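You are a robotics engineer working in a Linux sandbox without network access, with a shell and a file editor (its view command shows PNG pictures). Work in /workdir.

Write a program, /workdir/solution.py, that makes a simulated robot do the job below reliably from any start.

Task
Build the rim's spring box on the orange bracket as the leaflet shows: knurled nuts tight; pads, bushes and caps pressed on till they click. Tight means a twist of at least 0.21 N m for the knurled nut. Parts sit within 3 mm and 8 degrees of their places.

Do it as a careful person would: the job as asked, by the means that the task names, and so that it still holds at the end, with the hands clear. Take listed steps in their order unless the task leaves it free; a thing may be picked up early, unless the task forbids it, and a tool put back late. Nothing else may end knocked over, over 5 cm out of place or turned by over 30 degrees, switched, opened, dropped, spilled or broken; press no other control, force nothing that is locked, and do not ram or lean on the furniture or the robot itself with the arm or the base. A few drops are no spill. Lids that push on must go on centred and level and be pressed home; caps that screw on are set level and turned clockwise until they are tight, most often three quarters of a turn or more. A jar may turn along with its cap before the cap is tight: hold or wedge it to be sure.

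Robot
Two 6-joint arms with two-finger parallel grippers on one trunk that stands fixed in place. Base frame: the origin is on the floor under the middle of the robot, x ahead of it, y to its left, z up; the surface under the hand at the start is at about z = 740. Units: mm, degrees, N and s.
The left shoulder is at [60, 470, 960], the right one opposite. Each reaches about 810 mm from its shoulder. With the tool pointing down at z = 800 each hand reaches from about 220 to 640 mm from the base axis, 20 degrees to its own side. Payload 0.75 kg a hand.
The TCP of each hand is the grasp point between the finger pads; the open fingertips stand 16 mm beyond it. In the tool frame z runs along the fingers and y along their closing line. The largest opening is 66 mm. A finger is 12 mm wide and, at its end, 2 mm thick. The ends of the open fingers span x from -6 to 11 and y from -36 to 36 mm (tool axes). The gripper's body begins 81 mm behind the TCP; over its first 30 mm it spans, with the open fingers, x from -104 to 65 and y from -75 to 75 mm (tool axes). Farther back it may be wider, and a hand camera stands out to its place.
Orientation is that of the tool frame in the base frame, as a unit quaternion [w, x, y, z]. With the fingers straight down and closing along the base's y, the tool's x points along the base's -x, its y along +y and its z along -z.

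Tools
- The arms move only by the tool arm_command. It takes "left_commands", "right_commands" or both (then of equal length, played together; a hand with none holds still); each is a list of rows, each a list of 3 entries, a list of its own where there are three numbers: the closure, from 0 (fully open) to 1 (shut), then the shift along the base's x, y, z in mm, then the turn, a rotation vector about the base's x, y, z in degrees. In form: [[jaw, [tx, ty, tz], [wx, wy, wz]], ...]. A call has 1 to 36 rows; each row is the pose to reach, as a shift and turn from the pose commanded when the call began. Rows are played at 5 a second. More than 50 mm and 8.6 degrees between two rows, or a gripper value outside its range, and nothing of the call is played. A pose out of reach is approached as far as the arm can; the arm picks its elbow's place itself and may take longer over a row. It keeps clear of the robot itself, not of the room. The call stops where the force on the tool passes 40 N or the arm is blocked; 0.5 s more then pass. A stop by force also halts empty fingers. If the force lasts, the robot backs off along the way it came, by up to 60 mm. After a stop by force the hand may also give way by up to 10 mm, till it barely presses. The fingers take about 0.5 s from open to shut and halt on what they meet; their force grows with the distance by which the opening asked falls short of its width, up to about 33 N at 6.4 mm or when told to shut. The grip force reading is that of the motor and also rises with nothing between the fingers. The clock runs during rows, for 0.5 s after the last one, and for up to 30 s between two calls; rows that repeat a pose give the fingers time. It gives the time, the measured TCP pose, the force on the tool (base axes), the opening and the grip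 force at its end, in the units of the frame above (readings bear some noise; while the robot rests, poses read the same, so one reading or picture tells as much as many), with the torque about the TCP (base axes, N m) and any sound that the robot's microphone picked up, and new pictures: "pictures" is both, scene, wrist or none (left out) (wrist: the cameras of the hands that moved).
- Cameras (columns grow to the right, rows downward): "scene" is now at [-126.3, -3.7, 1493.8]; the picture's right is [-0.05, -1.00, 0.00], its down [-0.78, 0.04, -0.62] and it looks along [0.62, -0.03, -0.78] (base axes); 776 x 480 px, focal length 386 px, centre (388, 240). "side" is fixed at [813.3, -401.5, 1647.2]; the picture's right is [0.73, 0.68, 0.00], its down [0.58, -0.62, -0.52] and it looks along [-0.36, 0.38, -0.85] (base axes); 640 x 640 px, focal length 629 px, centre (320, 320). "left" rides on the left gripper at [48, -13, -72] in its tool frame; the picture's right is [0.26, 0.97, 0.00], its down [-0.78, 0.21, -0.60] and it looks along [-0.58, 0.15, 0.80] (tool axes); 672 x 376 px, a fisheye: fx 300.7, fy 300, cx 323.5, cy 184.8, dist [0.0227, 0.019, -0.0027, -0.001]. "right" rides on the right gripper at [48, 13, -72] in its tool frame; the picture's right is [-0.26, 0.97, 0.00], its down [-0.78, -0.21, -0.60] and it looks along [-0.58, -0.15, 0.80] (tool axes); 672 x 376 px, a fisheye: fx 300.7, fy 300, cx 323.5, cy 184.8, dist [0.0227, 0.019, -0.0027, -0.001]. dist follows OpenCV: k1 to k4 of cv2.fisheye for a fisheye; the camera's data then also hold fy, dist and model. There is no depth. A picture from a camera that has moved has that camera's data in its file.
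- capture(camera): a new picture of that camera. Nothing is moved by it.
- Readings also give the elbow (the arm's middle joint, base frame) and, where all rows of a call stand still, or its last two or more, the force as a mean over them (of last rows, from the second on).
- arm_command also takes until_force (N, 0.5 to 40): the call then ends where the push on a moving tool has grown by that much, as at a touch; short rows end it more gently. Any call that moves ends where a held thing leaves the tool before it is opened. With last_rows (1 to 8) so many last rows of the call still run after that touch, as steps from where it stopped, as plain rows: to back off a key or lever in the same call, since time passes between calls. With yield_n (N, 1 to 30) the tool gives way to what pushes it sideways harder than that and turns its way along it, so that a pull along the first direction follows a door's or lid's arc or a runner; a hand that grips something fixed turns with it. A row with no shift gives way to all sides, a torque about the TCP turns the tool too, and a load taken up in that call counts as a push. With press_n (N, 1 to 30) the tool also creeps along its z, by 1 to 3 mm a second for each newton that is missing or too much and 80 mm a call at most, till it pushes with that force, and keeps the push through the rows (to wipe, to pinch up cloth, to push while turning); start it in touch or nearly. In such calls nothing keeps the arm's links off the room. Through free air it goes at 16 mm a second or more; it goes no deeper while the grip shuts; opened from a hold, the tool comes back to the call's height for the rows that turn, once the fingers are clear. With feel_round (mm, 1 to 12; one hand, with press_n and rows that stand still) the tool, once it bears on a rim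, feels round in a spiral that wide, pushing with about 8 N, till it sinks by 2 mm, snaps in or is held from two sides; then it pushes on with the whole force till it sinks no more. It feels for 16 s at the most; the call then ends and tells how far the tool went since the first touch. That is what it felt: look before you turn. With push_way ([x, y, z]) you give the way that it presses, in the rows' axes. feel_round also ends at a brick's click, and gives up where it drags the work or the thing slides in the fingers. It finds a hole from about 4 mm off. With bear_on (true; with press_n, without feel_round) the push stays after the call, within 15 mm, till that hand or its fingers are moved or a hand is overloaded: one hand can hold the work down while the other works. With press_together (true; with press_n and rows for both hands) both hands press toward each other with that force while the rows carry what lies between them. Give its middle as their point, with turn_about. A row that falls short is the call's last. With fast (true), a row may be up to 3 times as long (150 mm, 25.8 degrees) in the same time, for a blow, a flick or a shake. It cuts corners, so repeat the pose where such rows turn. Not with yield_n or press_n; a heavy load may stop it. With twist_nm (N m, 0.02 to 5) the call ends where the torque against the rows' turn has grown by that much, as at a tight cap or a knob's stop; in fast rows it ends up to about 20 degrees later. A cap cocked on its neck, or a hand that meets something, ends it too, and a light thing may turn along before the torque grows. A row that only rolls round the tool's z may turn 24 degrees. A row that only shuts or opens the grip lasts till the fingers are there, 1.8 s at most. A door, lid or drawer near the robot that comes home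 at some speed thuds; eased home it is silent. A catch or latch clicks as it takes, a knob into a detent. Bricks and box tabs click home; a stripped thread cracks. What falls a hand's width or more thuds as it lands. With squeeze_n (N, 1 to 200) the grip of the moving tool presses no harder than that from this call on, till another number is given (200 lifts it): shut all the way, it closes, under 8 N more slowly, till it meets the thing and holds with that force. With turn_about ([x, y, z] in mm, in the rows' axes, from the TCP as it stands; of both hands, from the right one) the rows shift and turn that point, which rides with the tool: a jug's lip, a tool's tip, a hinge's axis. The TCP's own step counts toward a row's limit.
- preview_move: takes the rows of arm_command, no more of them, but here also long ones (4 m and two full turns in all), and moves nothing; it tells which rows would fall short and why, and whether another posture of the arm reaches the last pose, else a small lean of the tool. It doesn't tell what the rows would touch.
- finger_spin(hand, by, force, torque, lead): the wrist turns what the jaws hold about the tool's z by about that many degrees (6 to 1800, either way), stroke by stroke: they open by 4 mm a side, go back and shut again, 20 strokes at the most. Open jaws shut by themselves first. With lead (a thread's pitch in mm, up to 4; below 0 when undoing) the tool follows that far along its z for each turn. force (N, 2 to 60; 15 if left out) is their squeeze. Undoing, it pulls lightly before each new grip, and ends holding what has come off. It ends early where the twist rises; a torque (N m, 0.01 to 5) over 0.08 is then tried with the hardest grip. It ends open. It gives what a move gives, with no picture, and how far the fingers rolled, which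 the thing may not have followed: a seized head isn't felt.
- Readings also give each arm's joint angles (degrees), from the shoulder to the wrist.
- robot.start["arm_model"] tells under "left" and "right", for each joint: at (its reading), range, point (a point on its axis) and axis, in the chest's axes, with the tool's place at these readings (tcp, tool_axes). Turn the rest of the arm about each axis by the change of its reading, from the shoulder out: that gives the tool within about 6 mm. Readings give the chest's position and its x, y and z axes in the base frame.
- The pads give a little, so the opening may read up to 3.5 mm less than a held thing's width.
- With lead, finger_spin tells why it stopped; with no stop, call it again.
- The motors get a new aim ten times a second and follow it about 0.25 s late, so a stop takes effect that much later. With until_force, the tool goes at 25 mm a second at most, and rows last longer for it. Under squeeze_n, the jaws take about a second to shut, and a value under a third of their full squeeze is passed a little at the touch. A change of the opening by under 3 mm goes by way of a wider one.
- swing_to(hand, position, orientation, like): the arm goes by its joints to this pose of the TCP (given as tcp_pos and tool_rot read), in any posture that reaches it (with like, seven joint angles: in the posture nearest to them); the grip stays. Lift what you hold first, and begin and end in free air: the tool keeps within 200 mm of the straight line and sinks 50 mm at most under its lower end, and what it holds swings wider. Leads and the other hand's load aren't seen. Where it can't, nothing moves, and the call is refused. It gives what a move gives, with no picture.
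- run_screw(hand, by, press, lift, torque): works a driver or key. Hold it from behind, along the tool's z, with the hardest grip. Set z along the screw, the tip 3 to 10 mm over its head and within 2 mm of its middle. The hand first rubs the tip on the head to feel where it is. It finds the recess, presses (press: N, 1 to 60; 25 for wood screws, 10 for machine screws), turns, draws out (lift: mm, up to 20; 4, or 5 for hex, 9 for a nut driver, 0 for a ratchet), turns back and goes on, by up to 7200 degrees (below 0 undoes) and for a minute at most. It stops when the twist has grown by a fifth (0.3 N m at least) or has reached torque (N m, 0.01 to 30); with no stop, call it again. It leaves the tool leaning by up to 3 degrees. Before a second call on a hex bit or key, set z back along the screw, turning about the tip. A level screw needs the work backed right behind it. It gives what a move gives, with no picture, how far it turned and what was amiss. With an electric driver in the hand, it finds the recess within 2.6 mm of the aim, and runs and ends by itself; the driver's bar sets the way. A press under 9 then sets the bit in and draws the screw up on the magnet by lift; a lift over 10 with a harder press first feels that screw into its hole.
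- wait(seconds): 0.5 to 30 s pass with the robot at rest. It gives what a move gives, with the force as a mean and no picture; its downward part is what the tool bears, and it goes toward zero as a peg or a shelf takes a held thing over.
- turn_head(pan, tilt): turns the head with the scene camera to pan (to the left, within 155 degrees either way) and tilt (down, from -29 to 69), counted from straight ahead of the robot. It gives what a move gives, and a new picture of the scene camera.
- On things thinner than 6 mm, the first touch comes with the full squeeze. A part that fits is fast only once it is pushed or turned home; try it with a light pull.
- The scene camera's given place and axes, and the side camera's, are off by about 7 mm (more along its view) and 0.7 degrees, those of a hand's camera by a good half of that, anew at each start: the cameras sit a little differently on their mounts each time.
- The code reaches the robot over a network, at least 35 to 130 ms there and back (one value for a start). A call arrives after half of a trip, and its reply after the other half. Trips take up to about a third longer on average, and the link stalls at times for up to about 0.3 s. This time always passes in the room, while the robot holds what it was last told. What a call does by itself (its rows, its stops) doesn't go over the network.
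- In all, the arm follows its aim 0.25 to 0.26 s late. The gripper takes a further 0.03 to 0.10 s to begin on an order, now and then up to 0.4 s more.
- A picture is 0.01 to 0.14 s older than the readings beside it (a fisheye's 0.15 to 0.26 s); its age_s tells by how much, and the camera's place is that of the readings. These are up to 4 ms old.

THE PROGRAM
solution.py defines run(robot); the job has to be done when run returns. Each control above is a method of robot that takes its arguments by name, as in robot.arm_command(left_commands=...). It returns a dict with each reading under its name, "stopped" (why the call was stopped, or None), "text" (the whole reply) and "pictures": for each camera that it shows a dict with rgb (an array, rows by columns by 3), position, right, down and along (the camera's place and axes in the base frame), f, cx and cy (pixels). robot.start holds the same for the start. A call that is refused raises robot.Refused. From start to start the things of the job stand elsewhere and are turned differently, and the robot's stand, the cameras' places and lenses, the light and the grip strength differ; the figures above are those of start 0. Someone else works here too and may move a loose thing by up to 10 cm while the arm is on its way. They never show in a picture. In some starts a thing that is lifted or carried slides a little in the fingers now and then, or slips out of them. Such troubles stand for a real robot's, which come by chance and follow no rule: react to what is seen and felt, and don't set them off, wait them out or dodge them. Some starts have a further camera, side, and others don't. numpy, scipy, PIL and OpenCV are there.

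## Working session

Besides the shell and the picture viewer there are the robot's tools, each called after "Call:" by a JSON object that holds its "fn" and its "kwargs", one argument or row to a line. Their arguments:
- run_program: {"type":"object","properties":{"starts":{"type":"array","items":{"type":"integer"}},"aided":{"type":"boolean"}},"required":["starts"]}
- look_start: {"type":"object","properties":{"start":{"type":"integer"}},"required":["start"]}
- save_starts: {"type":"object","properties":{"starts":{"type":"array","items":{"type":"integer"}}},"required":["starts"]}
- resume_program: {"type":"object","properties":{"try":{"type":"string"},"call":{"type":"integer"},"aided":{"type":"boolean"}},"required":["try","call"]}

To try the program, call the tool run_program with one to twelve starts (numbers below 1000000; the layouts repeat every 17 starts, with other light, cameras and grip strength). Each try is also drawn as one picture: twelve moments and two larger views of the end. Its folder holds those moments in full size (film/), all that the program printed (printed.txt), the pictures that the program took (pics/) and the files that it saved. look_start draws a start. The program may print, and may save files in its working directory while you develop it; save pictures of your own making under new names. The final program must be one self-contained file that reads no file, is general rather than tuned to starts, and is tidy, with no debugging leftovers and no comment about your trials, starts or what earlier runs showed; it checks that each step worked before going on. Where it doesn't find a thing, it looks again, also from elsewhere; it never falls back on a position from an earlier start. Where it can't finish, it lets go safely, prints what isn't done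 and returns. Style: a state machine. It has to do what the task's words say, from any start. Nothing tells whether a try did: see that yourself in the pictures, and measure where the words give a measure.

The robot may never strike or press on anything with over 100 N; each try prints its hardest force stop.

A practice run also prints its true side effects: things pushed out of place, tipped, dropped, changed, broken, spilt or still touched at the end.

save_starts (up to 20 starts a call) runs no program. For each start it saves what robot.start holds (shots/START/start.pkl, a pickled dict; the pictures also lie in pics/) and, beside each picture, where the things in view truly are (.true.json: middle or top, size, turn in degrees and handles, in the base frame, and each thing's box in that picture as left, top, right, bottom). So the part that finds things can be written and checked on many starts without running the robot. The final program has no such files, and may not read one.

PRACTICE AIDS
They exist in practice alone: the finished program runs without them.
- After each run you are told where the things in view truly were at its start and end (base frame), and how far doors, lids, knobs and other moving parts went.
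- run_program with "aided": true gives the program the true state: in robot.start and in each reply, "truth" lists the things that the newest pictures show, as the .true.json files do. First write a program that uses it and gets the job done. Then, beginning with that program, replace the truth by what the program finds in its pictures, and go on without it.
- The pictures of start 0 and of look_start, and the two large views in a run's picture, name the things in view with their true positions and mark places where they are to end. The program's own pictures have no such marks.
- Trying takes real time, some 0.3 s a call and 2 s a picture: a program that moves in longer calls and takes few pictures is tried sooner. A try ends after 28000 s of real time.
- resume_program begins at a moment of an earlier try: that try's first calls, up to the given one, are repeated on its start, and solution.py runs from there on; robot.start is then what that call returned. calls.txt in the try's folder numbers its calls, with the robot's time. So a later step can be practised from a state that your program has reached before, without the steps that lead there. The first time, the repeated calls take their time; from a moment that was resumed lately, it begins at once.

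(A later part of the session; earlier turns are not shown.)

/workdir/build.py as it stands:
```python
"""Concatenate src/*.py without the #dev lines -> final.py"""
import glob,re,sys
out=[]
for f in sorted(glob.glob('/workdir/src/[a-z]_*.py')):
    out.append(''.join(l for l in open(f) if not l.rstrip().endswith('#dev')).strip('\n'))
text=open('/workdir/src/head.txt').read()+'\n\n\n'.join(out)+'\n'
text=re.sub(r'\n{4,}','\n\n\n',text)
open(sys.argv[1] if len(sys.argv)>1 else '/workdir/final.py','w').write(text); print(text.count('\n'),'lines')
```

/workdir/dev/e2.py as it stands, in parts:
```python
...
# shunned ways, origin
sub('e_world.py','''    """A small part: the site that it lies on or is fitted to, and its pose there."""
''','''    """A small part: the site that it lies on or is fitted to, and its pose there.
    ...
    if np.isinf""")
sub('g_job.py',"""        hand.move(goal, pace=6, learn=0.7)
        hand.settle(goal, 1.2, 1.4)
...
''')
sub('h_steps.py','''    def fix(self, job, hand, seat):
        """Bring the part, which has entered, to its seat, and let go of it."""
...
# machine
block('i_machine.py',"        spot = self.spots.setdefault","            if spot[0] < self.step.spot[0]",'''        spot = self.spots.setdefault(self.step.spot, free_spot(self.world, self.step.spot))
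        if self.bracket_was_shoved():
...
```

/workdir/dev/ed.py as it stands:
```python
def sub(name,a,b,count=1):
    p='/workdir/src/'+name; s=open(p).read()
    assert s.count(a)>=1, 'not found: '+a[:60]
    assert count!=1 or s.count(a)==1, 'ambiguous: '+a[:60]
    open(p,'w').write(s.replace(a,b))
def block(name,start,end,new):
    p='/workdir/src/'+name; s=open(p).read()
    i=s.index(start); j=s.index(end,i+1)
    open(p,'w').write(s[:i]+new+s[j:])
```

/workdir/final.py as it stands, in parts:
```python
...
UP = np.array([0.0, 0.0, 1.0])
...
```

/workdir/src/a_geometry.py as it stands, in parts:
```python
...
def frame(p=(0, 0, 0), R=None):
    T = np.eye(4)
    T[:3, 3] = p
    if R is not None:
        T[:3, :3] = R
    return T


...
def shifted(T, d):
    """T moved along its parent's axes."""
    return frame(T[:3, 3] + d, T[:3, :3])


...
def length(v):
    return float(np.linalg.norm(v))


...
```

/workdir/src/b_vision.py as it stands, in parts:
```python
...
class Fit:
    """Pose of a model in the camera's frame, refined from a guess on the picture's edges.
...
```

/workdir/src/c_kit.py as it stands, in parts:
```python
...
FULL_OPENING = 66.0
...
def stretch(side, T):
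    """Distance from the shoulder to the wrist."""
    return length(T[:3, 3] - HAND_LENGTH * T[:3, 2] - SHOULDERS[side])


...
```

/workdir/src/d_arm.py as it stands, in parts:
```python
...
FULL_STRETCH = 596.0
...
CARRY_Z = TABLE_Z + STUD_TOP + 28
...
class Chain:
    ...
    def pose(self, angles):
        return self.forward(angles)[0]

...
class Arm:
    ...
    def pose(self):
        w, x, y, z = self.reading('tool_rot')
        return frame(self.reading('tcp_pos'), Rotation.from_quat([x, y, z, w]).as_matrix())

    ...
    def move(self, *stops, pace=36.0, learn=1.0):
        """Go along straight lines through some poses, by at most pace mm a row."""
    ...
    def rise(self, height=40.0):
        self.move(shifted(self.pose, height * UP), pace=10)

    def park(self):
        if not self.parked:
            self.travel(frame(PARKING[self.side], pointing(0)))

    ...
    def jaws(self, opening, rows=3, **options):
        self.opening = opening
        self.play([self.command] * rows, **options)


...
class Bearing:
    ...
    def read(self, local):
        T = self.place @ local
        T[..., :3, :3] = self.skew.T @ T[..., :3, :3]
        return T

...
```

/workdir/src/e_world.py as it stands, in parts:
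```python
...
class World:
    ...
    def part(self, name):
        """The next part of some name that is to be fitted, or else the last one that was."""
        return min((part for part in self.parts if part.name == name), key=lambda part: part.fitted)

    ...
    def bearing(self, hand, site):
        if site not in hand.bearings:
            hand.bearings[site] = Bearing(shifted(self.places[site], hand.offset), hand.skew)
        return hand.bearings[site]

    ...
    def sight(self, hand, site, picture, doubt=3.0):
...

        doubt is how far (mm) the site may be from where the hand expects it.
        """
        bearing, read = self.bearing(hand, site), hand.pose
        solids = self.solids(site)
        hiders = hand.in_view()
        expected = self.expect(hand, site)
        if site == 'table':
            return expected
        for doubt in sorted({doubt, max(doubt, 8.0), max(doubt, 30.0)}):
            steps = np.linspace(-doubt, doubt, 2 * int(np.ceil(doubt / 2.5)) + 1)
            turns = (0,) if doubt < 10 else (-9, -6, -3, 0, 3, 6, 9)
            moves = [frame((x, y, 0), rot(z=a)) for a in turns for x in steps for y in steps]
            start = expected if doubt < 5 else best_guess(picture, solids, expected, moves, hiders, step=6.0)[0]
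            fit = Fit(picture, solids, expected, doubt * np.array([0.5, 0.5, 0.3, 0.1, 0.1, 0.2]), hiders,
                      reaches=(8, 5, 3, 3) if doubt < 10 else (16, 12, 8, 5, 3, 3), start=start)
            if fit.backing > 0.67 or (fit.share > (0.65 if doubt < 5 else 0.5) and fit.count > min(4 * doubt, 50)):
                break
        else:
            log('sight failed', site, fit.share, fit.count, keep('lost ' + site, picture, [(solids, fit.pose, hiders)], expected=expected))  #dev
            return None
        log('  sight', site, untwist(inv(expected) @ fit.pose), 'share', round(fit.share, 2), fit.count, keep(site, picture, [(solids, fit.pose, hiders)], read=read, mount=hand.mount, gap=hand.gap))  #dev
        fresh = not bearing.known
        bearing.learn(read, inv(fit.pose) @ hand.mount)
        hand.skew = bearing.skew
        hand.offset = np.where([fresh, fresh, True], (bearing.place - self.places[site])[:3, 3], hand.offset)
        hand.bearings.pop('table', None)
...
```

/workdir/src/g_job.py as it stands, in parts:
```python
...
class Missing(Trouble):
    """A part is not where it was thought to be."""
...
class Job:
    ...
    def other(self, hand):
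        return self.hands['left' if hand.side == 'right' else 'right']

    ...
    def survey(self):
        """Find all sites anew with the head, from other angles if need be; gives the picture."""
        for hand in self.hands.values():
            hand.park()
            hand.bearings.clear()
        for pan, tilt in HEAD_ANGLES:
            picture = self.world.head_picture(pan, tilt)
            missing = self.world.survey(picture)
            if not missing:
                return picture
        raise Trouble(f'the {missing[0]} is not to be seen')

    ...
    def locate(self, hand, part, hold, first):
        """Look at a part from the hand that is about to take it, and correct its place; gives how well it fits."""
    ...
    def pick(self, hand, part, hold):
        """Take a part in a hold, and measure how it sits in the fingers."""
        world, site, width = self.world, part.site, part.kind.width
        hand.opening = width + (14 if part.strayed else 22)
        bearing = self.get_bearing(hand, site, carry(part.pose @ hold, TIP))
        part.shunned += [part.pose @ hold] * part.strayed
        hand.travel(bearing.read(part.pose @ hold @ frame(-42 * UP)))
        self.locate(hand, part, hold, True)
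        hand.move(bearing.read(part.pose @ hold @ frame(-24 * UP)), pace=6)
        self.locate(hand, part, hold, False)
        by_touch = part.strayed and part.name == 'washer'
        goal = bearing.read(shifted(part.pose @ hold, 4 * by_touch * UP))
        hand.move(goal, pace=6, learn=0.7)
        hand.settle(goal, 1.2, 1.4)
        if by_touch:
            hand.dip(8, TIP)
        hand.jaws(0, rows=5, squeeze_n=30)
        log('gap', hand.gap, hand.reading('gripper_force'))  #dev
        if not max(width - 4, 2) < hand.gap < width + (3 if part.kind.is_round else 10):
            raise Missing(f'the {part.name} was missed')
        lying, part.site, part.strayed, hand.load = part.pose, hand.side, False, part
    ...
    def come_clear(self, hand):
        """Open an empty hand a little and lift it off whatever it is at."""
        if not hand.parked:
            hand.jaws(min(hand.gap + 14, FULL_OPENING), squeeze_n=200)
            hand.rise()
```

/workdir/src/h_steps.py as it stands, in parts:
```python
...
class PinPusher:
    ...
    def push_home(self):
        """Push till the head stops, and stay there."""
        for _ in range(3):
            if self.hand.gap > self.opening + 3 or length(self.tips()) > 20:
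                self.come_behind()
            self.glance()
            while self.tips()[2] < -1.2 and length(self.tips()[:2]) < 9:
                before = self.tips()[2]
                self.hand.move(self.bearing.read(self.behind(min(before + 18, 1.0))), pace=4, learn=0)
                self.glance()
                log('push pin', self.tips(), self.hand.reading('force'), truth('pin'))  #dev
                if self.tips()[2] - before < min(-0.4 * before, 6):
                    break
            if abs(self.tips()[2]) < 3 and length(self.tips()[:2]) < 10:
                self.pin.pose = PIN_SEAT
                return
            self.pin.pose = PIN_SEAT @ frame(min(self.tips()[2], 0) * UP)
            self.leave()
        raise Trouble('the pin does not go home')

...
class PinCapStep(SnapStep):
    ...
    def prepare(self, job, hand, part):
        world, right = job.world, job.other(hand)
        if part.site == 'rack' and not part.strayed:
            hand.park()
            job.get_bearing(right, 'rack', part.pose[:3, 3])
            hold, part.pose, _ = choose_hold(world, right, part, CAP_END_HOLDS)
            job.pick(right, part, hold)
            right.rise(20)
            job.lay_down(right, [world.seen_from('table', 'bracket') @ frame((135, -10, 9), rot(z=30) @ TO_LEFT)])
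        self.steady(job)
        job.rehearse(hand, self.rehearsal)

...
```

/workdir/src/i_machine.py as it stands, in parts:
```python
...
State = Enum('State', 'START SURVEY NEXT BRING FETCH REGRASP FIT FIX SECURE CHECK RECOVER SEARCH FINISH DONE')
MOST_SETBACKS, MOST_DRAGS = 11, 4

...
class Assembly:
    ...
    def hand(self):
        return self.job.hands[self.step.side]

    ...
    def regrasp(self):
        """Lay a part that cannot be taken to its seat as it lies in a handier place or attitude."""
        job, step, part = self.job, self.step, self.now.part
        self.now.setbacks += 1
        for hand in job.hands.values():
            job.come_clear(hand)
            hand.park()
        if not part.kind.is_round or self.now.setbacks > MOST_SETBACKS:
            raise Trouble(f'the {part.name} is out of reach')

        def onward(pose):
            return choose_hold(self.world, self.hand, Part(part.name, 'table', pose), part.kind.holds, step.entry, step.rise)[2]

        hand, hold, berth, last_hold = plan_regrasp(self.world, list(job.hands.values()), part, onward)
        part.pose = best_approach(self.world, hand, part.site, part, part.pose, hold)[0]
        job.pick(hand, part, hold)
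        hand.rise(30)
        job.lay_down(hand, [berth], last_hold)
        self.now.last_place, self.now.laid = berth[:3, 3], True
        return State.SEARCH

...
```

```bash
cd /workdir && W=190 ./L 053_start316 "==== FETCH rocker" | head -60; cat src/f_plans.py
```

```text
169 ==== FETCH rocker
170 play 11 cmd [28.2 2.6 116. 40.4 51. -87.9] q [27.8 3.4 115.2 40.1 53.5 -87.4] sag [0.4 0.5 0.2 -0.1 -2. -0.4] 373 [4.0, 2.6, -1.3]
171 sight bracket [-0.4 -0.4 -0.8 -0.1 0. 0.] share 0.84 487 v077_bracket
172 play 22 cmd [65. 38.4 68.2 1.3 72.9 -1.6] q [65.6 39.9 64.4 -0.1 76.8 -0.9] sag [-1.4 -1.3 3.4 1.1 -3.9 -1.5] 542 [-0.8, 3.1, 0.7]
173 sight bracket [-0.9 -1.3 -0.7 -0.1 0.1 -0.8] share 0.86 461 v078_bracket
174 play 11 cmd [61.7 40.6 62.3 2.7 74.2 -25.6] q [62.3 41.6 59.2 0.9 77. -24.5] sag [-0.6 -2.4 3.4 1.2 -3.6 -0.6] 553 [0.6, -1.4, 2.8]
175 sight bracket [0.8 0.3 0.1 -0.1 -0.1 -0.1] share 0.86 469 v079_bracket
176 play 19 cmd [21.5 44.4 60.1 1.4 64.8 -1.] q [22.1 45.4 56.7 -0.1 68.4 0.2] sag [-0.5 -1.9 2.6 1.5 -2.5 -1.] 559 [0.7, -1.0, 1.6]
177 sight rocker [10.1 5.2 0.1 0.1 -1.2 -0.4] share 1.0 239 v080_rocker
177 hold rocker tool [4.7 -4.7 -89.9] 23.0
178 play 21 cmd [21.5 58.2 44.5 1.6 68.7 -77.8] q [22.1 58.6 42.6 0.6 70. -76.8] sag [-0.5 -1.9 2.9 1.7 -3.4 -1.3] 583 [0.5, 0.5, 2.5]
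179 sight rocker [17.5 18.3 0.7 0.3 -0.1 0.2] share 0.99 182 v081_rocker
180 play 9 cmd [19.2 65. 33. 1.1 73.9 -79.3] q [19.8 64.8 32.9 0.3 74.3 -78.5] sag [-0.7 -1.4 1.5 1.2 -1. -0.9] 595 [-11.5, 3.4, 0.1]
181 sight rocker [25.8 26.9 -0.2 0. -0. 0.8] share 0.98 154 v082_rocker
182 play 11 cmd [16.4 68. 32. 1.5 72.5 -81.2] q [17.7 67.5 30.9 0.6 73.5 -80.1] sag [-0.6 -0.7 0.5 0.9 -0.1 -0.7] 597 [-12.6, 2.4, 10.3]
182 settle [-23.3 -1.1 8.7] 23.4 8.7 tilt 0.8
183 play 11 cmd [15.9 68.1 33.8 0.9 72. -81.5] q [16.7 66.8 35.5 -0.1 71.5 -80.5] sag [-1. -0.6 1.3 0.8 -0.6 -0.9] 592 [-7.7, 2.1, 2.8]
183 settle [-30.8 14.5 -8.8] 34.0 -8.8 tilt 1.4
184 play 14 cmd [16.3 68.8 30.7 1.7 72.9 -81.5] q [16.7 68.5 29. 0.6 74.4 -80.6] sag [-0.8 0.1 -0.8 1.1 0.3 -0.9] 599 [-2.6, 1.0, 11.3]
184 settle [-18.3 8.7 8.4] 20.3 8.4 tilt 0.8
184 TROUBLE the left hand has come down on something
184 ==== RECOVER rocker
186 play 3 cmd [16.1 68.1 30.3 1.6 73.7 -81.5] q [16.7 67.7 30.6 0.5 73.4 -80.6] sag [-0.6 -0.4 1.3 1. -0.8 -0.9] 597 [-3.7, 0.9, 5.1]
188 play 3 cmd [28.1 3.1 115.6 40.4 51.3 -87.8] q [27.7 2.9 115.4 40.4 53.3 -87.7] sag [0.5 0.1 0.3 0.1 -2.2 -0.4] 372 [0.6, 0.7, 1.0]
189 play 3 cmd [16.1 68.1 30.3 1.6 73.7 -81.5] q [16.7 67.7 31.5 0.7 73. -80.7] sag [-0.6 -0.4 1.3 1. -0.8 -0.9] 596 [6.9, -1.9, 0.7]
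190 play 8 cmd [16.1 62.3 33.8 1.5 76.1 -81.4] q [16.7 64. 33.9 0.5 76.1 -80.6] sag [-0.6 -0.4 1.3 1. -0.8 -0.9] 594 [1.6, -1.1, -3.2]
191 play 3 cmd [28.1 3.1 115.6 40.4 51.3 -87.8] q [27.7 2.9 115.4 40.4 53.3 -87.8] sag [0.5 0.1 0.3 0.1 -2.2 -0.4] 372 [0.0, 0.2, 0.9]
192 play 8 cmd [28.1 -1.1 110.8 37.1 57.3 -82.3] q [27.7 -0.2 110.6 37. 59.2 -81.7] sag [0.5 0.1 0.3 0.1 -2.2 -0.4] 392 [0.8, -0.2, -3.8]
192 ==== SEARCH rocker
192 ==== SURVEY rocker
193 play 27 cmd [22. -9. 109.8 1.2 77.4 21.6] q [23.2 -6.7 106.7 0. 80.3 22.9] sag [-0.6 -0.8 -0.6 1. -0.3 -1.] 407 [4.6, -1.5, 1.0]
194 play 22 cmd [19.8 2.4 100.2 0.1 76.9 18.8] q [19.6 1.7 100.6 0.7 77.3 18.] sag [0.5 0.1 0.7 0.3 -2.1 -0.7] 431 [-5.4, -0.8, -1.9]
196 survey bracket [317. -6.4] 2.6 0.71 0.83
196 survey rocker [683.2 279.3] -7.8 0.92 0.91
196 survey right tray [433.5 -190.7] 9.5 0.66 0.91
196 survey left tray [421.6 231.6] -16.4 0.7 0.9
196 survey rack [614. -265.5] 14.0 0.59 0.78
196 ==== NEXT rocker
197 play 19 cmd [64.7 33.5 76. -0.6 71. 0.5] q [64.9 32.6 76.6 0.2 71.2 0.5] sag [0.3 -0.2 0.1 -0.4 -0.6 0.6] 510 [0.1, -1.5, 0.9]
198 sight bracket [-0.2 -0.1 2.5 -0. 0.1 -0.] share 0.87 449 v086_bracket
199 play 22 cmd [27.4 1.8 114.4 39.7 53.5 -87.] q [27.1 2.6 113.4 39.3 55.9 -86.4] sag [-0.2 -0.1 -1.2 -0.6 0.1 0.1] 380 [4.1, 2.6, -0.4]
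200 sight bracket [-1. 1. -2.1 0.1 -0.1 0.2] share 0.91 514 v087_bracket
200 ==== FETCH rocker
201 play 11 cmd [28.1 2.3 116.4 40.8 50.9 -88.1] q [27.8 3. 115.6 40.3 53.2 -87.6] sag [0.4 0.2 0.5 0.2 -2.2 -0.5] 371 [5.0, 2.9, 0.2]
202 sight bracket [-0.2 -0.3 -0.6 -0.1 -0. -0.] share 0.85 490 v088_bracket
203 play 22 cmd [64.2 38.3 67.6 0.8 73.4 -1.6] q [64.7 39.6 63.9 -0.7 77.2 -0.8] sag [-1.3 -1.3 2.4 1. -3.1 -1.4] 543 [-1.1, 1.4, 1.2]
204 sight bracket [-11.7 -3.4 -0.2 0. 1.4 0.4] share 0.86 469 v089_bracket
205 play 11 cmd [61.9 40.7 62.3 3. 74.1 -25.5] q [62.6 41.8 59.1 1.3 76.8 -24.4] sag [-0.5 -2.2 3.2 1.7 -3.6 -0.6] 554 [0.4, -0.8, 2.0]
206 sight bracket [0.8 0. 0.2 -0.1 0.1 -0.] share 0.83 451 v090_bracket
207 play 21 cmd [16.8 47.2 56.1 1.3 61.1 -0.9] q [17.3 48.7 52.7 -0.3 64.8 0.1] sag [-0.6 -2. 2.7 1.5 -2.5 -1.] 567 [-8.9, 2.0, 0.3]
208 sight rocker [10.6 6.2 0.1 0.1 -1.3 -0.3] share 1.0 239 v091_rocker
208 hold rocker tool [12.6 -12.6 -89.4] 44.0
209 play 21 cmd [17.3 56.1 49.5 0.1 55.4 -80.2] q [17.8 55.6 49.3 -1.2 55.5 -79.2] sag [-0.5 -2.5 2.9 1.8 -3.5 -1.1] 573 [1.9, -0.6, 2.5]
210 sight rocker [1. 1.1 1.2 0.4 -0.3 0.3] share 0.81 151 v092_rocker
211 play 7 cmd [17.1 60.9 43. -0.8 58.3 -79.8] q [17.9 60. 44.4 -2.1 57.7 -78.7] sag [-0.6 -0.5 -0.1 1.5 -0.5 -1.2] 581 [-11.0, 3.4, 0.3]
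212 sight rocker [0.3 -0.5 -0. 0. 0.1 -0.2] share 0.92 165 v093_rocker
213 play 8 cmd [16.9 66.1 37.2 -0.3 59.5 -80.3] q [17.8 65.6 37.9 -1.6 59.3 -79.2] sag [-0.7 -0. -0.9 1.5 0.4 -1.2] 590 [-11.8, 3.4, 1.8]
213 settle [-0.5 -2.5 -0.7] 2.5 -0.7 tilt 0.4
214 play 3 cmd [17. 65.3 37.5 -1. 59.7 -79.7] q [17.7 65.7 37.4 -2.4 60. -78.6] sag [-0.8 -0.3 -0.4 1.2 0. -1.] 590 [5.3, -1.1, 0.0]
214 settle [0.5 0.3 1.4] 0.6 1.4 tilt 0.5
from e_world import *  #dev

# ----------------------------------------------------------------------------
# Planning
# ----------------------------------------------------------------------------

LIFTING_RADIUS = 520.0
BEARABLE_COST = 130.0


def footprint(slab, step=12.0):
    """Points round the edge of a base plate."""
    return np.vstack([a + np.outer(np.linspace(0, 1, 2 + int(length(b - a) / step)), b - a)
                      for a, b, _, _ in slab.edges if a[2] == b[2] > 0])


def plates(world, but):
    """The base plates of all sites but one."""
    return [solid for site, place in world.places.items() if site not in (but, 'table')
            for solid in placed(world.solids(site)[:1], place)]


def free_spot(world, spot):
    """The place (x, y, heading) nearest to a spot at which the bracket keeps off the trays."""
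    others, edge = plates(world, 'bracket'), footprint(SITE_SHAPES['bracket'][0]) * [1, 1, 0.5]
    changes = np.array([(x, y, 0) for x in range(-12, 1, 3) for y in range(-9, 10, 3)], float)
    room = clearance(others, np.array([carry(standing(*(spot + change)), edge) for change in changes]))
    return spot + changes[np.argmin((changes ** 2).sum(1) + 4 * np.maximum(12 - room, 0) ** 2)]


def slide_path(world, goal):
    """Places of the bracket from where it stands to goal (x, y, heading), keeping off the trays."""
    start = world.places['bracket']
    first = np.array([start[0, 3], start[1, 3], heading(start)])
    others = plates(world, 'bracket')
    edge = footprint(SITE_SHAPES['bracket'][0]) * [1, 1, 0.5]
    changes = np.array([(0, y, a) for y in range(-39, 40, 3) for a in range(-21, 22, 3)], float)
    effort = ((changes[:, None] - changes) ** 2).sum(2) * 0.05
    count = max(2, int(abs(goal[0] - first[0]) / 15))
    straight = [first + (np.asarray(goal) - first) * (k + 1) / count for k in range(count)]
    middle = len(changes) // 2
    cost, choices = np.where(np.arange(len(changes)) == middle, 0, np.inf), []
    for spot in straight:
        points = np.array([carry(standing(*(spot + change)), edge) for change in changes])
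        total = cost + effort
        choices.append(total.argmin(1))
        cost = total.min(1) + np.maximum(25 - clearance(others, points), 0) ** 2 * 0.1
    index, path = middle, []
    for spot, choice in zip(straight[::-1], choices[::-1]):
        path.insert(0, standing(*(spot + changes[index])))
        index = choice[index]
    return path


def tow_path(world):
    """Places of the rocker on its way round the trays to where the left arm can lift it."""
    start = world.places['rocker']
    others = plates(world, 'rocker')
    edge = footprint(KINDS['rocker'].solids[0]) * [1, 1, 0.5]
    options = []
    for angle in range(80, 181, 10):
        for count in range(12):
            path = [shifted(start, rot(z=angle)[:, 0] * 30 * k) for k in range(count + 1)]
            inward = (SHOULDERS['left'] - carry(path[-1], FIN)) * [1, 1, 0]
            rest = max(length(inward) - LIFTING_RADIUS, 0)
            path += [shifted(path[-1], unit(inward) * d) for d in np.linspace(0, rest, int(rest / 30) + 2)[1:]]
            room = clearance(others, np.array([carry(place, edge) for place in path[1:]])).min()
            options.append((30 * count + rest + 40 * max(18 - room, 0), path[1:]))
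    return min(options, key=lambda option: option[0])[1]


def standing(x, y, turn):
    return frame((x, y, TABLE_Z), rot(z=turn))


def strain(side, reads):
    """Cost of each of some poses for an arm: infinite out of its range, least upright and in the middle of it."""
    def angle(a, b):
        return np.degrees(np.arccos(np.clip((a * b).sum(-1), -1, 1)))

    along = reads[:, :3, 2]
    wrist = reads[:, :3, 3] - HAND_LENGTH * along - SHOULDERS[side]
    reach = np.linalg.norm(wrist, axis=1)
    droop = (np.arccos(np.minimum(reach / ARM_LENGTH, 1)) - np.arcsin(wrist[:, 2] / reach))[:, None]
    ahead = unit(wrist * [1, 1, 0])
    forearm = np.cos(droop) * ahead - np.sin(droop) * UP
    hinge = unit(np.cross(forearm, along))
    swivel, bend, roll = angle(hinge, np.cross(UP, ahead)), angle(forearm, along), angle(hinge, reads[:, :3, 1])
    tilt = angle(along, -UP)
    cost = (np.maximum(reach - 560, 0) / 10) ** 2 + (np.maximum(28 - bend, 0) / 4) ** 2 + roll * 0.03 + tilt * 0.25
    possible = (reach < FULL_STRETCH - 3) & (reach > 250) & (swivel < 80) & (bend > 12) & (bend < 116) & (roll < 140) & (tilt < 62)
    return np.where(possible, cost, np.inf)


def crowding(things, bounds, body, tools):
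    """Cost of each of some tool poses for how near the gripper's body comes to things, which lie within bounds."""
    wanted = 9.0
    points = np.vstack([carry(tool, body) for tool in tools])
    x, y, z = points.T.copy()
    lows, highs = bounds[:, 0] - wanted, bounds[:, 1] + wanted
    room = np.full(len(tools), wanted)
    for k in np.flatnonzero(((lows < points.max(0)) & (highs > points.min(0))).all(1)):
        near = np.flatnonzero((z < highs[k, 2]) & (x > lows[k, 0]) & (x < highs[k, 0]) & (y > lows[k, 1]) & (y < highs[k, 1]))
        if len(near):
            tool, point = np.divmod(near, len(body))
            underfoot = (bounds[k, 1, 2] < carry(tools[0], TIP)[2] + 1) & (body[point, 2] > TIP[2] - 8)
            np.minimum.at(room, tool, things[k].distance(carry(inv(things[k].pose), points[near])) + wanted * underfoot)
    return (wanted - room) * 3 + np.maximum(2 - room, 0) * 30


def best_approach(world, hand, site, part, seat, hold, rise=0.0):
    """The best turn about its own axis for a part that is to be at seat in some hold; and its cost."""
    bearing = world.bearing(hand, site)
    seats = seat @ part.kind.turns
    costs = np.maximum(strain(hand.side, bearing.read(seats @ hold)),
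                       strain(hand.side, bearing.read(frame(10 * UP) @ seats @ frame(rise * UP) @ hold)))
    for tool in part.shunned if np.array_equal(seat, part.pose) else []:
        alike = np.abs(((seats @ hold) * tool).sum(1))
        costs += 40 * (alike[:, 1] > 0.9 if abs(seat[2, 2]) > 0.5 else alike[:, 2] > 0.98)
    best = (seat, np.inf)
    if np.isinf(costs).all():
        return best
    things = [solid for solid in world.around(site, part) if not isinstance(solid, Hole)]
    bounds = np.array([bounds_of(solid) for solid in things])
    body = np.vstack([gripper_points(hand.side, part.kind.width + more) for more in (0, 12)]
                     + [wrist_points(hand.side)] * (part.strayed or site == 'table'))
    for batch in np.array_split(np.argsort(costs), max(len(costs) // 6, 1)):
        if costs[batch[0]] >= best[1]:
            break
        total = costs[batch] + crowding(things, bounds, body, seats[batch] @ hold)
        best = min(best, (seats[batch[np.argmin(total)]], total.min()), key=lambda option: option[1])
    return best


def choose_hold(world, hand, part, holds, seat=None, rise=0.0):
    """The hold that suits both where a part lies and its seat, the part's pose turned to suit that, and the cost."""
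    options = []
    for hold, penalty in holds:
        turned, cost = best_approach(world, hand, part.site, part, part.pose, hold)
        cost += penalty
        if seat is not None and part.kind.is_round and np.isfinite(cost):
            cost += best_approach(world, hand, 'bracket', part, seat, hold, rise)[1]
        options.append((hold, turned, cost))
        if len(options) > 2 and options[-3][2] < min(options[-2][2], cost, 15):
            break
    return min(options, key=lambda option: option[2])


def berths(world, part):
    """Ways for a part to stand or lie on the table, at places well apart that leave room for the fingers."""
    points = np.array([(x, y, 8.0) for x in range(280, 531, 25) for y in range(-325, 326, 25)])
    things = [solid for solid in world.around('table', part) if solid.paint != 'table']
    room = clearance(things, points[:, None]) - part.kind.height / 2
    spots = []
    for k in np.argsort(0.03 * np.abs(points[:, 1]) - np.minimum(room, 60)):
        if room[k] > 20 and all(length(points[k, :2] - spot[:2, 3]) > 90 for spot in spots):
            spots.append(frame(points[k] * [1, 1, 0]))
    return [spot @ rest for spot in spots[:8] for rest in part.kind.rests(60) if rest[2, 2] > -0.5]


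def plan_regrasp(world, hands, part, onward):
    """The first of up to three moves by which a part gets to lie handy, on the table.

    onward gives the cost of going on from a pose there. Gives the hand, its hold, where it is to lay
    the part, and the hold that it ends in: the part may tip by one step as it is set down.
    """
    holds = part.kind.tumbling_holds()
    poses = berths(world, part)

    def costs(site, pose):
        return [[best_approach(world, hand, site, part, pose, hold)[1] for hold in holds] for hand in hands]

    take = np.array([costs('table', berth) for berth in poses])
    tipped = np.array([np.roll(take, -tip, 2) + 15 * abs(tip) for tip in (-1, 0, 1)])
    leave, rest = tipped.min(0), np.array([onward(berth) for berth in poses])
    for _ in range(2):
        rest = np.minimum(rest, 60 + (take + (leave + rest[:, None, None]).min(0)).min((1, 2)))
    total = costs(part.site, part.pose) + leave + rest[:, None, None]
    berth, hand, hold = best = np.unravel_index(np.argmin(total), total.shape)
    log('regrasp', hands[hand].side, 'hold', 15 * hold, 'tip', np.argmin(tipped[:, berth, hand, hold]) - 1, poses[berth][:3, 3], poses[berth][:3, 2], 'total', total[best], 'rest', rest[berth])  #dev
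    if total[best] > 3 * BEARABLE_COST:
        raise Trouble(f'no hand can get at the {part.name}')
    last = (hold + np.argmin(tipped[:, berth, hand, hold]) - 1) % len(holds)
    return hands[hand], holds[hold], poses[berth], holds[last]
```

```bash
cd /workdir/dev && cat > /tmp/e.py <<'E'
import sys; sys.path.insert(0,'.')
from ed import *
sub('e_world.py','''            fit = Fit(picture, solids, expected, doubt * np.array([0.5, 0.5, 0.3, 0.1, 0.1, 0.2]), hiders,
                      reaches=(8, 5, 3, 3) if doubt < 10 else (16, 12, 8, 5, 3, 3), start=start)
            if fit.backing > 0.67 or (fit.share > (0.65 if doubt < 5 else 0.5) and fit.count > min(4 * doubt, 50)):
                break
''','''            fit = Fit(picture, solids, expected, doubt * slack, hiders, (16, 12) * (doubt > 10) + reaches, start=start)
            if doubt > 10 and fit.share < 0.65:
                fit = max(fit, Fit(picture, solids, start, 8 * slack, hiders, reaches), key=lambda one: one.share + one.backing)
            enough = min(4 * doubt, 50 if fit.share < 0.8 else 40)
            if fit.backing > 0.67 or (fit.share > (0.65 if doubt < 5 else 0.5) and fit.count > enough):
                break
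''')
sub('e_world.py','''            return expected
        for doubt in''','''            return expected
        slack, reaches = np.array([0.5, 0.5, 0.3, 0.1, 0.1, 0.2]), (8, 5, 3, 3)
        for doubt in''')
sub('g_job.py','''        hand.move(bearing.read(part.pose @ hold @ frame(-24 * UP)), pace=6)
        self.locate(hand, part, hold, False)
        by_touch = part.strayed and part.name == 'washer'
        goal = bearing.read(shifted(part.pose @ hold, 4 * by_touch * UP))
''','''        for _ in range(3):
            goal = bearing.read(part.pose @ hold)
            hand.move(bearing.read(part.pose @ hold @ frame(-24 * UP)), pace=6)
            self.locate(hand, part, hold, False)
            if length((bearing.read(part.pose @ hold) - goal)[:3, 3]) < 12:
                break
        by_touch = part.strayed and part.name == 'washer'
        goal = bearing.read(shifted(part.pose @ hold, 4 * by_touch * UP))
        if stretch(hand.side, goal) > FULL_STRETCH + 10:
            raise Missing(f'the {part.name} has got out of reach')
''')
sub('g_job.py','''            hand.jaws(min(hand.gap + 14, FULL_OPENING), squeeze_n=200)
            hand.rise()''','''            hand.jaws(min(hand.gap + 14, FULL_OPENING), squeeze_n=200)
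            if hand.pose[2, 3] > CARRY_Z and not self.other(hand).parked:
                hand.park()
            else:
                hand.rise()

    def highest_first(self):
        """The hands in the order in which they can rise without meeting each other."""
        return sorted(self.hands.values(), key=lambda hand: -hand.pose[2, 3])''')
sub('i_machine.py','''        for hand in job.hands.values():
            job.come_clear(hand)
            hand.park()''','''        for hand in job.highest_first():
            job.come_clear(hand)
            hand.park()''')
sub('i_machine.py','''        for hand in job.hands.values():
            job.come_clear(hand)
        if now.on_seat''','''        for hand in job.highest_first():
            job.come_clear(hand)
        if now.on_seat''')
sub('h_steps.py','''        if part.site == 'rack' and not part.strayed:
            hand.park()
''','''        hand.park()
        if part.site == 'rack' and not part.strayed:
''')
sub('i_machine.py','MOST_SETBACKS, MOST_DRAGS = 11, 4','MOST_SETBACKS, MOST_DRAGS = 15, 6')
E
python3 /tmp/e.py; cd ..; grep -n "setbacks" src/*.py; cat src/c_kit.py
```

```text
src/i_machine.py:20:        self.setbacks = self.drags = self.checks = self.unseen = 0
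src/i_machine.py:63:                self.now.setbacks += 1
src/i_machine.py:65:                given_up = self.now.setbacks > MOST_SETBACKS or not self.steps
src/i_machine.py:130:        self.now.setbacks += 1
src/i_machine.py:134:        if not part.kind.is_round or self.now.setbacks > MOST_SETBACKS:
src/i_machine.py:205:                worth_a_try = now.setbacks % step.tries and not (part.name == 'pin' and self.bracket_was_shoved())
src/i_machine.py:242:            now.maybe_seated = now.setbacks < 8
src/i_machine.py:253:            now.setbacks += 2
from b_vision import *  #dev

# ----------------------------------------------------------------------------
# The robot's shape
# ----------------------------------------------------------------------------

TABLE_Z = 740.0
SHOULDERS = {'left': np.array([60.0, 470.0, 960.0]), 'right': np.array([60.0, -470.0, 960.0])}
ARM_LENGTH = 606.0
HAND_LENGTH = 199.7
FULL_OPENING = 66.0
TIP = np.array([4.3, 0.0, 16.0])
TIP_ON_AXIS = np.array([0.0, 0.0, 16.0])
TIP_CORNER = np.array([-0.7, 0.0, 16.0])
ROOM = [box('table', (170, 1200), (-900, 900), (TABLE_Z - 50, TABLE_Z)),
        box('table', (-200, 192), (-700, 700), (TABLE_Z, TABLE_Z + 84))]
HAND_BULK = box('finger', (-120, 90), (-100, 100), (-300, 40))


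def finger_corners(gap):
    """Corners of each finger's wedge and of its root, in the tool's frame."""
    wedge = ([(x, out, 16) for x in (-0.7, 9.3) for out in (0, 1.7)]
             + [(x, out, -32) for x in (-18, 18.8) for out in (0, 18)])
    root = [(x, out, z) for x in (-20, 20) for out, z in ((0, -32), (26, -32), (38, -44), (38, -70), (0, -70))]
    return [np.array([(x, side * (gap / 2 + 0.1 + 0.1 * (16 - z) + out), z) for x, out, z in piece])
            for piece in (wedge, root) for side in (1, -1)]


def fingers(gap):
    """The two wedges, then the two roots."""
    return [Hull('finger', corners) for corners in finger_corners(gap)]


def lattice(*spans):
    axes = [np.linspace(a, b, 2 + int((b - a) / 9) if b > a else 1) for a, b in spans]
    return np.stack(np.meshgrid(*axes), -1).reshape(-1, 3)


@lru_cache
def wrist_points(side):
    """Points round the room that the hand takes up behind its fingers, as it comes in along them."""
    lens, depth = -14 if side == 'left' else 14, (-150, -88)
    faces = [((x, x), (-79, 79)) for x in (-34, 34)] + [((-34, 34), (y, y)) for y in (-79, 79)]
    faces += [((70, 70), (lens - 17, lens + 17)), ((-108, -108), (-27, 27))]
    return np.vstack([lattice(*face, depth) for face in faces])


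@lru_cache
def gripper_points(side, gap):
    """Points all over the gripper, to check what it would touch."""
    lens = -14 if side == 'left' else 14
    points = [lattice((-30, 30), (-75, 75), (-81, -81)), lattice((-104, -30), (-23, 23), (-81, -81)),
              lattice((38, 66), (lens - 13, lens + 13), (-80, -67))]
    for corners in finger_corners(gap):
        first, second = np.triu_indices(len(corners), 1)
        points += [corners] + [corners[first] * t + corners[second] * (1 - t) for t in (0.25, 0.5, 0.75)]
    return np.vstack(points)


def pointing(roll, lean=0.0):
    """Tool axes: fingers down, leaning the way that the camera looks, then turned about the vertical."""
    return rot(z=roll) @ rot(y=180 - lean)


def tool_at(place, R, point=TIP):
    """The tool's pose that has one of its points, by default the middle of the fingertips, at a place."""
    return frame(np.asarray(place, float) - R @ point, R)


def stretch(side, T):
    """Distance from the shoulder to the wrist."""
    return length(T[:3, 3] - HAND_LENGTH * T[:3, 2] - SHOULDERS[side])


def outward(side, point):
    """Heading from the shoulder to a point."""
    away = np.asarray(point)[:2] - SHOULDERS[side][:2]
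    return np.degrees(np.arctan2(away[1], away[0]))


# ----------------------------------------------------------------------------
# The kit's shapes. Each thing's frame has x away from the robot, y to the left and z up,
# with its origin under its middle; the rocker shares the bracket's x and y.
# ----------------------------------------------------------------------------

STUD_TOP = 108.0
STUDS = [(22.0, 28.0), (22.0, -28.0)]
PEGS = [(58.0, 30.0), (58.0, -30.0)]
CORNER_HOLES = [(45.0, 74.0), (45.0, -74.0)]
HINGE = np.array([-50.0, 0.0, 31.6])
ROCKER_SEAT = 20.0
CUP_RIM = 5.5
FIN = np.array([-14.7, 0.0, 12.0])
TO_LEFT, TO_RIGHT = rot(x=-90), rot(x=90)
LABEL = box('white', (-63.5, -37), (-89, -57), (0, 4))


def bracket_solids():
    solids = [box('orange', (-78, 78), (-92, 92), (0, 4)), box('orange', (-53.2, -47.2), (-50, 50), (4, 20))]
    for side, way in ((1, TO_LEFT), (-1, TO_RIGHT)):
        solids += [box('orange', (-70, -30.2), (50 * side, 54 * side), (4, 47.2)),
                   Hole('orange', 5.7, 54, frame(HINGE, way)), Hole('orange', 5.7, -50, frame(HINGE, way))]
    solids += [Hole('orange', 7.1, 4, frame((x, y, 0))) for x, y in CORNER_HOLES]
    solids += [Round('steel', 4.8, 6, STUD_TOP - 0.8, frame((x, y, 0))) for x, y in STUDS]
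    return solids + [Round('steel', 3.4, 4, 11.6, frame((x, y, 0))) for x, y in PEGS]


def rocker_solids():
    axis = HINGE - ROCKER_SEAT * UP
    return ([box('orange', (-59.5, 70), (-48, 48), (0, 4)), box('orange', (-16.7, -12.7), (-30, 30), (4, 28)),
             Round('orange', 9, -48, 48, frame(axis, TO_LEFT))]
            + [Hole('orange', 6, 48, frame(axis, way)) for way in (TO_LEFT, TO_RIGHT)]
            + [Hole('orange', 5.8, 4, frame((x, y, 0))) for x, y in STUDS])


SITE_SHAPES = {
    'bracket': bracket_solids(),
    'rocker': [],
    'table': [],
    'right tray': [box('wood', (-76.7, 76.7), (-104, 104), (0, 12)), box('wood', (-5, 4), (2, 99), (12, 20))]
                  + [Round('wood', 6, 12, 26, frame((53.3, y, 0))) for y in (25, 75)],
    'left tray': [box('wood', (-51.7, 51.7), (-104, 104), (0, 12))],
    'rack': [box('wood', (-20, 20), (-86, 146), (0, 12)), box('wood', (-12, 12), (113, 127), (12, 24.5))]
            + [box('wood', (-13, 13), (y - 4, y + 4), (12, 27)) for y in (-29.5, 40.3)],
}


class Kind:
    """A sort of part: its shape, its places on a tray, and the ways to hold it.

    Round parts lie along their own z. A hold is the tool's pose in the part's frame, and comes
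    with a cost; width is what the fingers close on. A twin looks the same from both ends, a closed
    part has no hole in its upper end, and face is what shows of a part that sits on a stud.
    """

    def __init__(self, solids, width, holds, tray, slots, twin=False, closed=False, face=None):
        self.solids, self.width, self.holds = solids, width, holds
        self.tray, self.slots, self.twin, self.closed, self.face = tray, slots, twin, closed, face or solids
        self.paint = solids[0].paint
        self.is_round = isinstance(solids[0], Round)
        self.turns = np.array([frame(R=rot(z=turn)) for turn in range(0, 360 if self.is_round else 1, 6)])
        corners = corners_of(solids)
        self.radius, self.height = np.linalg.norm(corners[:, :2], axis=1).max(), corners[:, 2].max()

    def rests(self, step):
        """The ways that it can come to rest over the origin of a level face: standing, then lying."""
        long, flat = self.height > 6 * self.radius, self.height < self.radius / 2
        standing = [frame(), frame(self.height * UP, rot(x=180))][:0 if long else 1 if self.twin else 2]
        lying = frame((0, 0, self.radius - 2 * long), rot(y=90 + 1.8 * long)) @ frame(-self.height / 2 * UP)
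        turns = range(90, 270 if self.twin else 450, step)
        return standing + [frame(R=rot(z=turn)) @ lying for turn in turns if not flat]

    def tumbling_holds(self):
        """Holds round its middle from every side, 15 degrees apart."""
        return [tool_at(self.height / 2 * UP, pointing(0, lean), TIP - 3.5 * UP) for lean in range(0, 360, 15)]


def from_above(height, cost=0.0):
    """Holds of a standing part, with the fingertips so high over its lower end."""
    return [(tool_at((0, 0, height), pointing(0, lean)), cost + 0.1 * lean) for lean in range(0, 41, 5)]


def upright(x, ys, z=12.0):
    return [frame((x, y, z)) for y in ys]


def chamfered(paint, radius, height, drop):
    """A cylinder whose top edge is cut off."""
    return [Round(paint, radius, 0, height - drop), Round(paint, radius - 2, height - 0.1, height)]


def bore(paint, radius):
    """The mouth of a hole in a part's lower end."""
    return Hole(paint, radius, 0, frame(R=rot(x=180)))


FIN_HOLDS = [(tool_at(FIN, rot(y=-cant) @ pointing(-90), TIP_ON_AXIS), 1.8 * cant)
             for cant in range(0, 31, 2)]
PIN_NOSE, PIN_REST = Round('steel', 5, 126, 135.5, bevel=1.2), Round('steel', 5.6, 10.5, 127)
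PIN_SHANK_HOLDS = [(tool_at((5, 0, 60), rot(y=90 - lean)), 0.1 * lean) for lean in (0, 10, 20)]
DANGLING_HOLD = tool_at((0, 0, 22), rot(x=25) @ pointing(0))
CAP_END_HOLDS = [(tool_at((0, -1, 8.5), rot(x=90 + askew)), 0.6 * abs(askew))
                 for askew in (0, 6, -6, 12, -12, 18, -18, 24, -24)]
CAP_SIDE_HOLDS = [(tool_at((-4, 0, 11), rot(y=-90 - 28)), 0)]

KINDS = {
    'bush': Kind([Round('white', 6.8, 0, 4), Round('white', 12, 4, 14, bevel=1.0),
                  Hole('white', 4.8, 14), bore('white', 4.8)],
                 24, from_above(8), 'left tray', upright(-26, (-75, -25))),
    'pad': Kind(chamfered('black', 11, 16, 3) + [bore('black', 3.8)],
                22, from_above(8), 'left tray', upright(-26, (25, 75)), closed=True),
    'rocker': Kind(rocker_solids(), 4, FIN_HOLDS, 'rocker', [frame()]),
    'pin': Kind([Round('steel', 9, 0, 10.5, bevel=0.8), Round('steel', 5, 10.5, 135.5, bevel=1.2)],
                10, PIN_SHANK_HOLDS, 'rack', [frame((0, -68, 30), TO_LEFT)]),
    'pin cap': Kind(chamfered('blue', 9, 17, 2) + [bore('blue', 5.4)],
                    18, CAP_SIDE_HOLDS, 'rack', [frame((0, 111.5, 30), TO_LEFT)], closed=True),
    'cup': Kind([Round('black', 16, 0, 9.7, mouth=14), Hole('black', 14.2, 9.7),
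                 Hole('black', 6, 2.5), bore('black', 6)],
                32, from_above(3), 'left tray', upright(26, (-25, 25))),
    'spring': Kind([Round('black', 12.4, 0, 41.5)],
                   25, from_above(20), 'right tray', upright(53.3, (75, 25)), twin=True),
    'keeper': Kind([Round('brass', 8, 0, 5), Round('brass', 13.5, 5, 13, bevel=2.0),
                    Hole('brass', 5.3, 13), bore('brass', 5.3)],
                   28, from_above(5), 'right tray', upright(53.3, (-25, -75)),
                   face=[Round('olive', 13.8, 11, 13, bevel=1.0), Hole('olive', 5.3, 13)]),
    'washer': Kind([Round('steel', 11.8, 0, 2), Hole('steel', 5.3, 2)],
                   24, from_above(-2.5) + from_above(0.5, 45)[:4], 'right tray', upright(-0.5, (75, 25), 20.0), twin=True),
    'nut': Kind([Round('steel', 13.8, 0, 12, bevel=0.6), Hole('steel', 5.2, 12), bore('steel', 5.2)],
                28, from_above(4), 'right tray', upright(-0.5, (-25, -75)), twin=True,
                face=[Round('steel', 13.6, 10.5, 12), Hole('steel', 5.2, 12)]),
    'thread cap': Kind(chamfered('red', 8, 15, 2) + [bore('red', 5.0)],
                       16, from_above(5), 'right tray', upright(-52.3, (25, -25)), closed=True),
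}
```

```bash
cd /workdir && sed -i 's/MOST_SETBACKS, MOST_DRAGS = 15, 6/MOST_SETBACKS, MOST_DRAGS = 13, 6/' src/i_machine.py && rm -rf src_054 && cp -r src src_054 && python3 build.py solution.py && cp solution.py solution_054.py && python3 -m pyflakes solution.py 2>&1 | head; python3 -c "
import ast,builtins
src=open('solution.py').read(); t=ast.parse(src)
import solution
names={n.id for n in ast.walk(t) if isinstance(n,ast.Name) and isinstance(n.ctx,ast.Load)}
stored={n.id for n in ast.walk(t) if isinstance(n,ast.Name) and isinstance(n.ctx,ast.Store)}|{a.arg for n in ast.walk(t) if isinstance(n,ast.arguments) for a in n.args+n.kwonlyargs+[x for x in (n.vararg,n.kwarg) if x]}|{n.name for n in ast.walk(t) if isinstance(n,(ast.FunctionDef,ast.ExceptHandler))}
print(names-stored-set(dir(solution))-set(dir(builtins)))
"; wc -l solution.py; grep -n "log(\|keep(\|truth\|ckpt" solution.py
```

```text
2691 lines
python3.13: No module named pyflakes
set()
2691 solution.py
```

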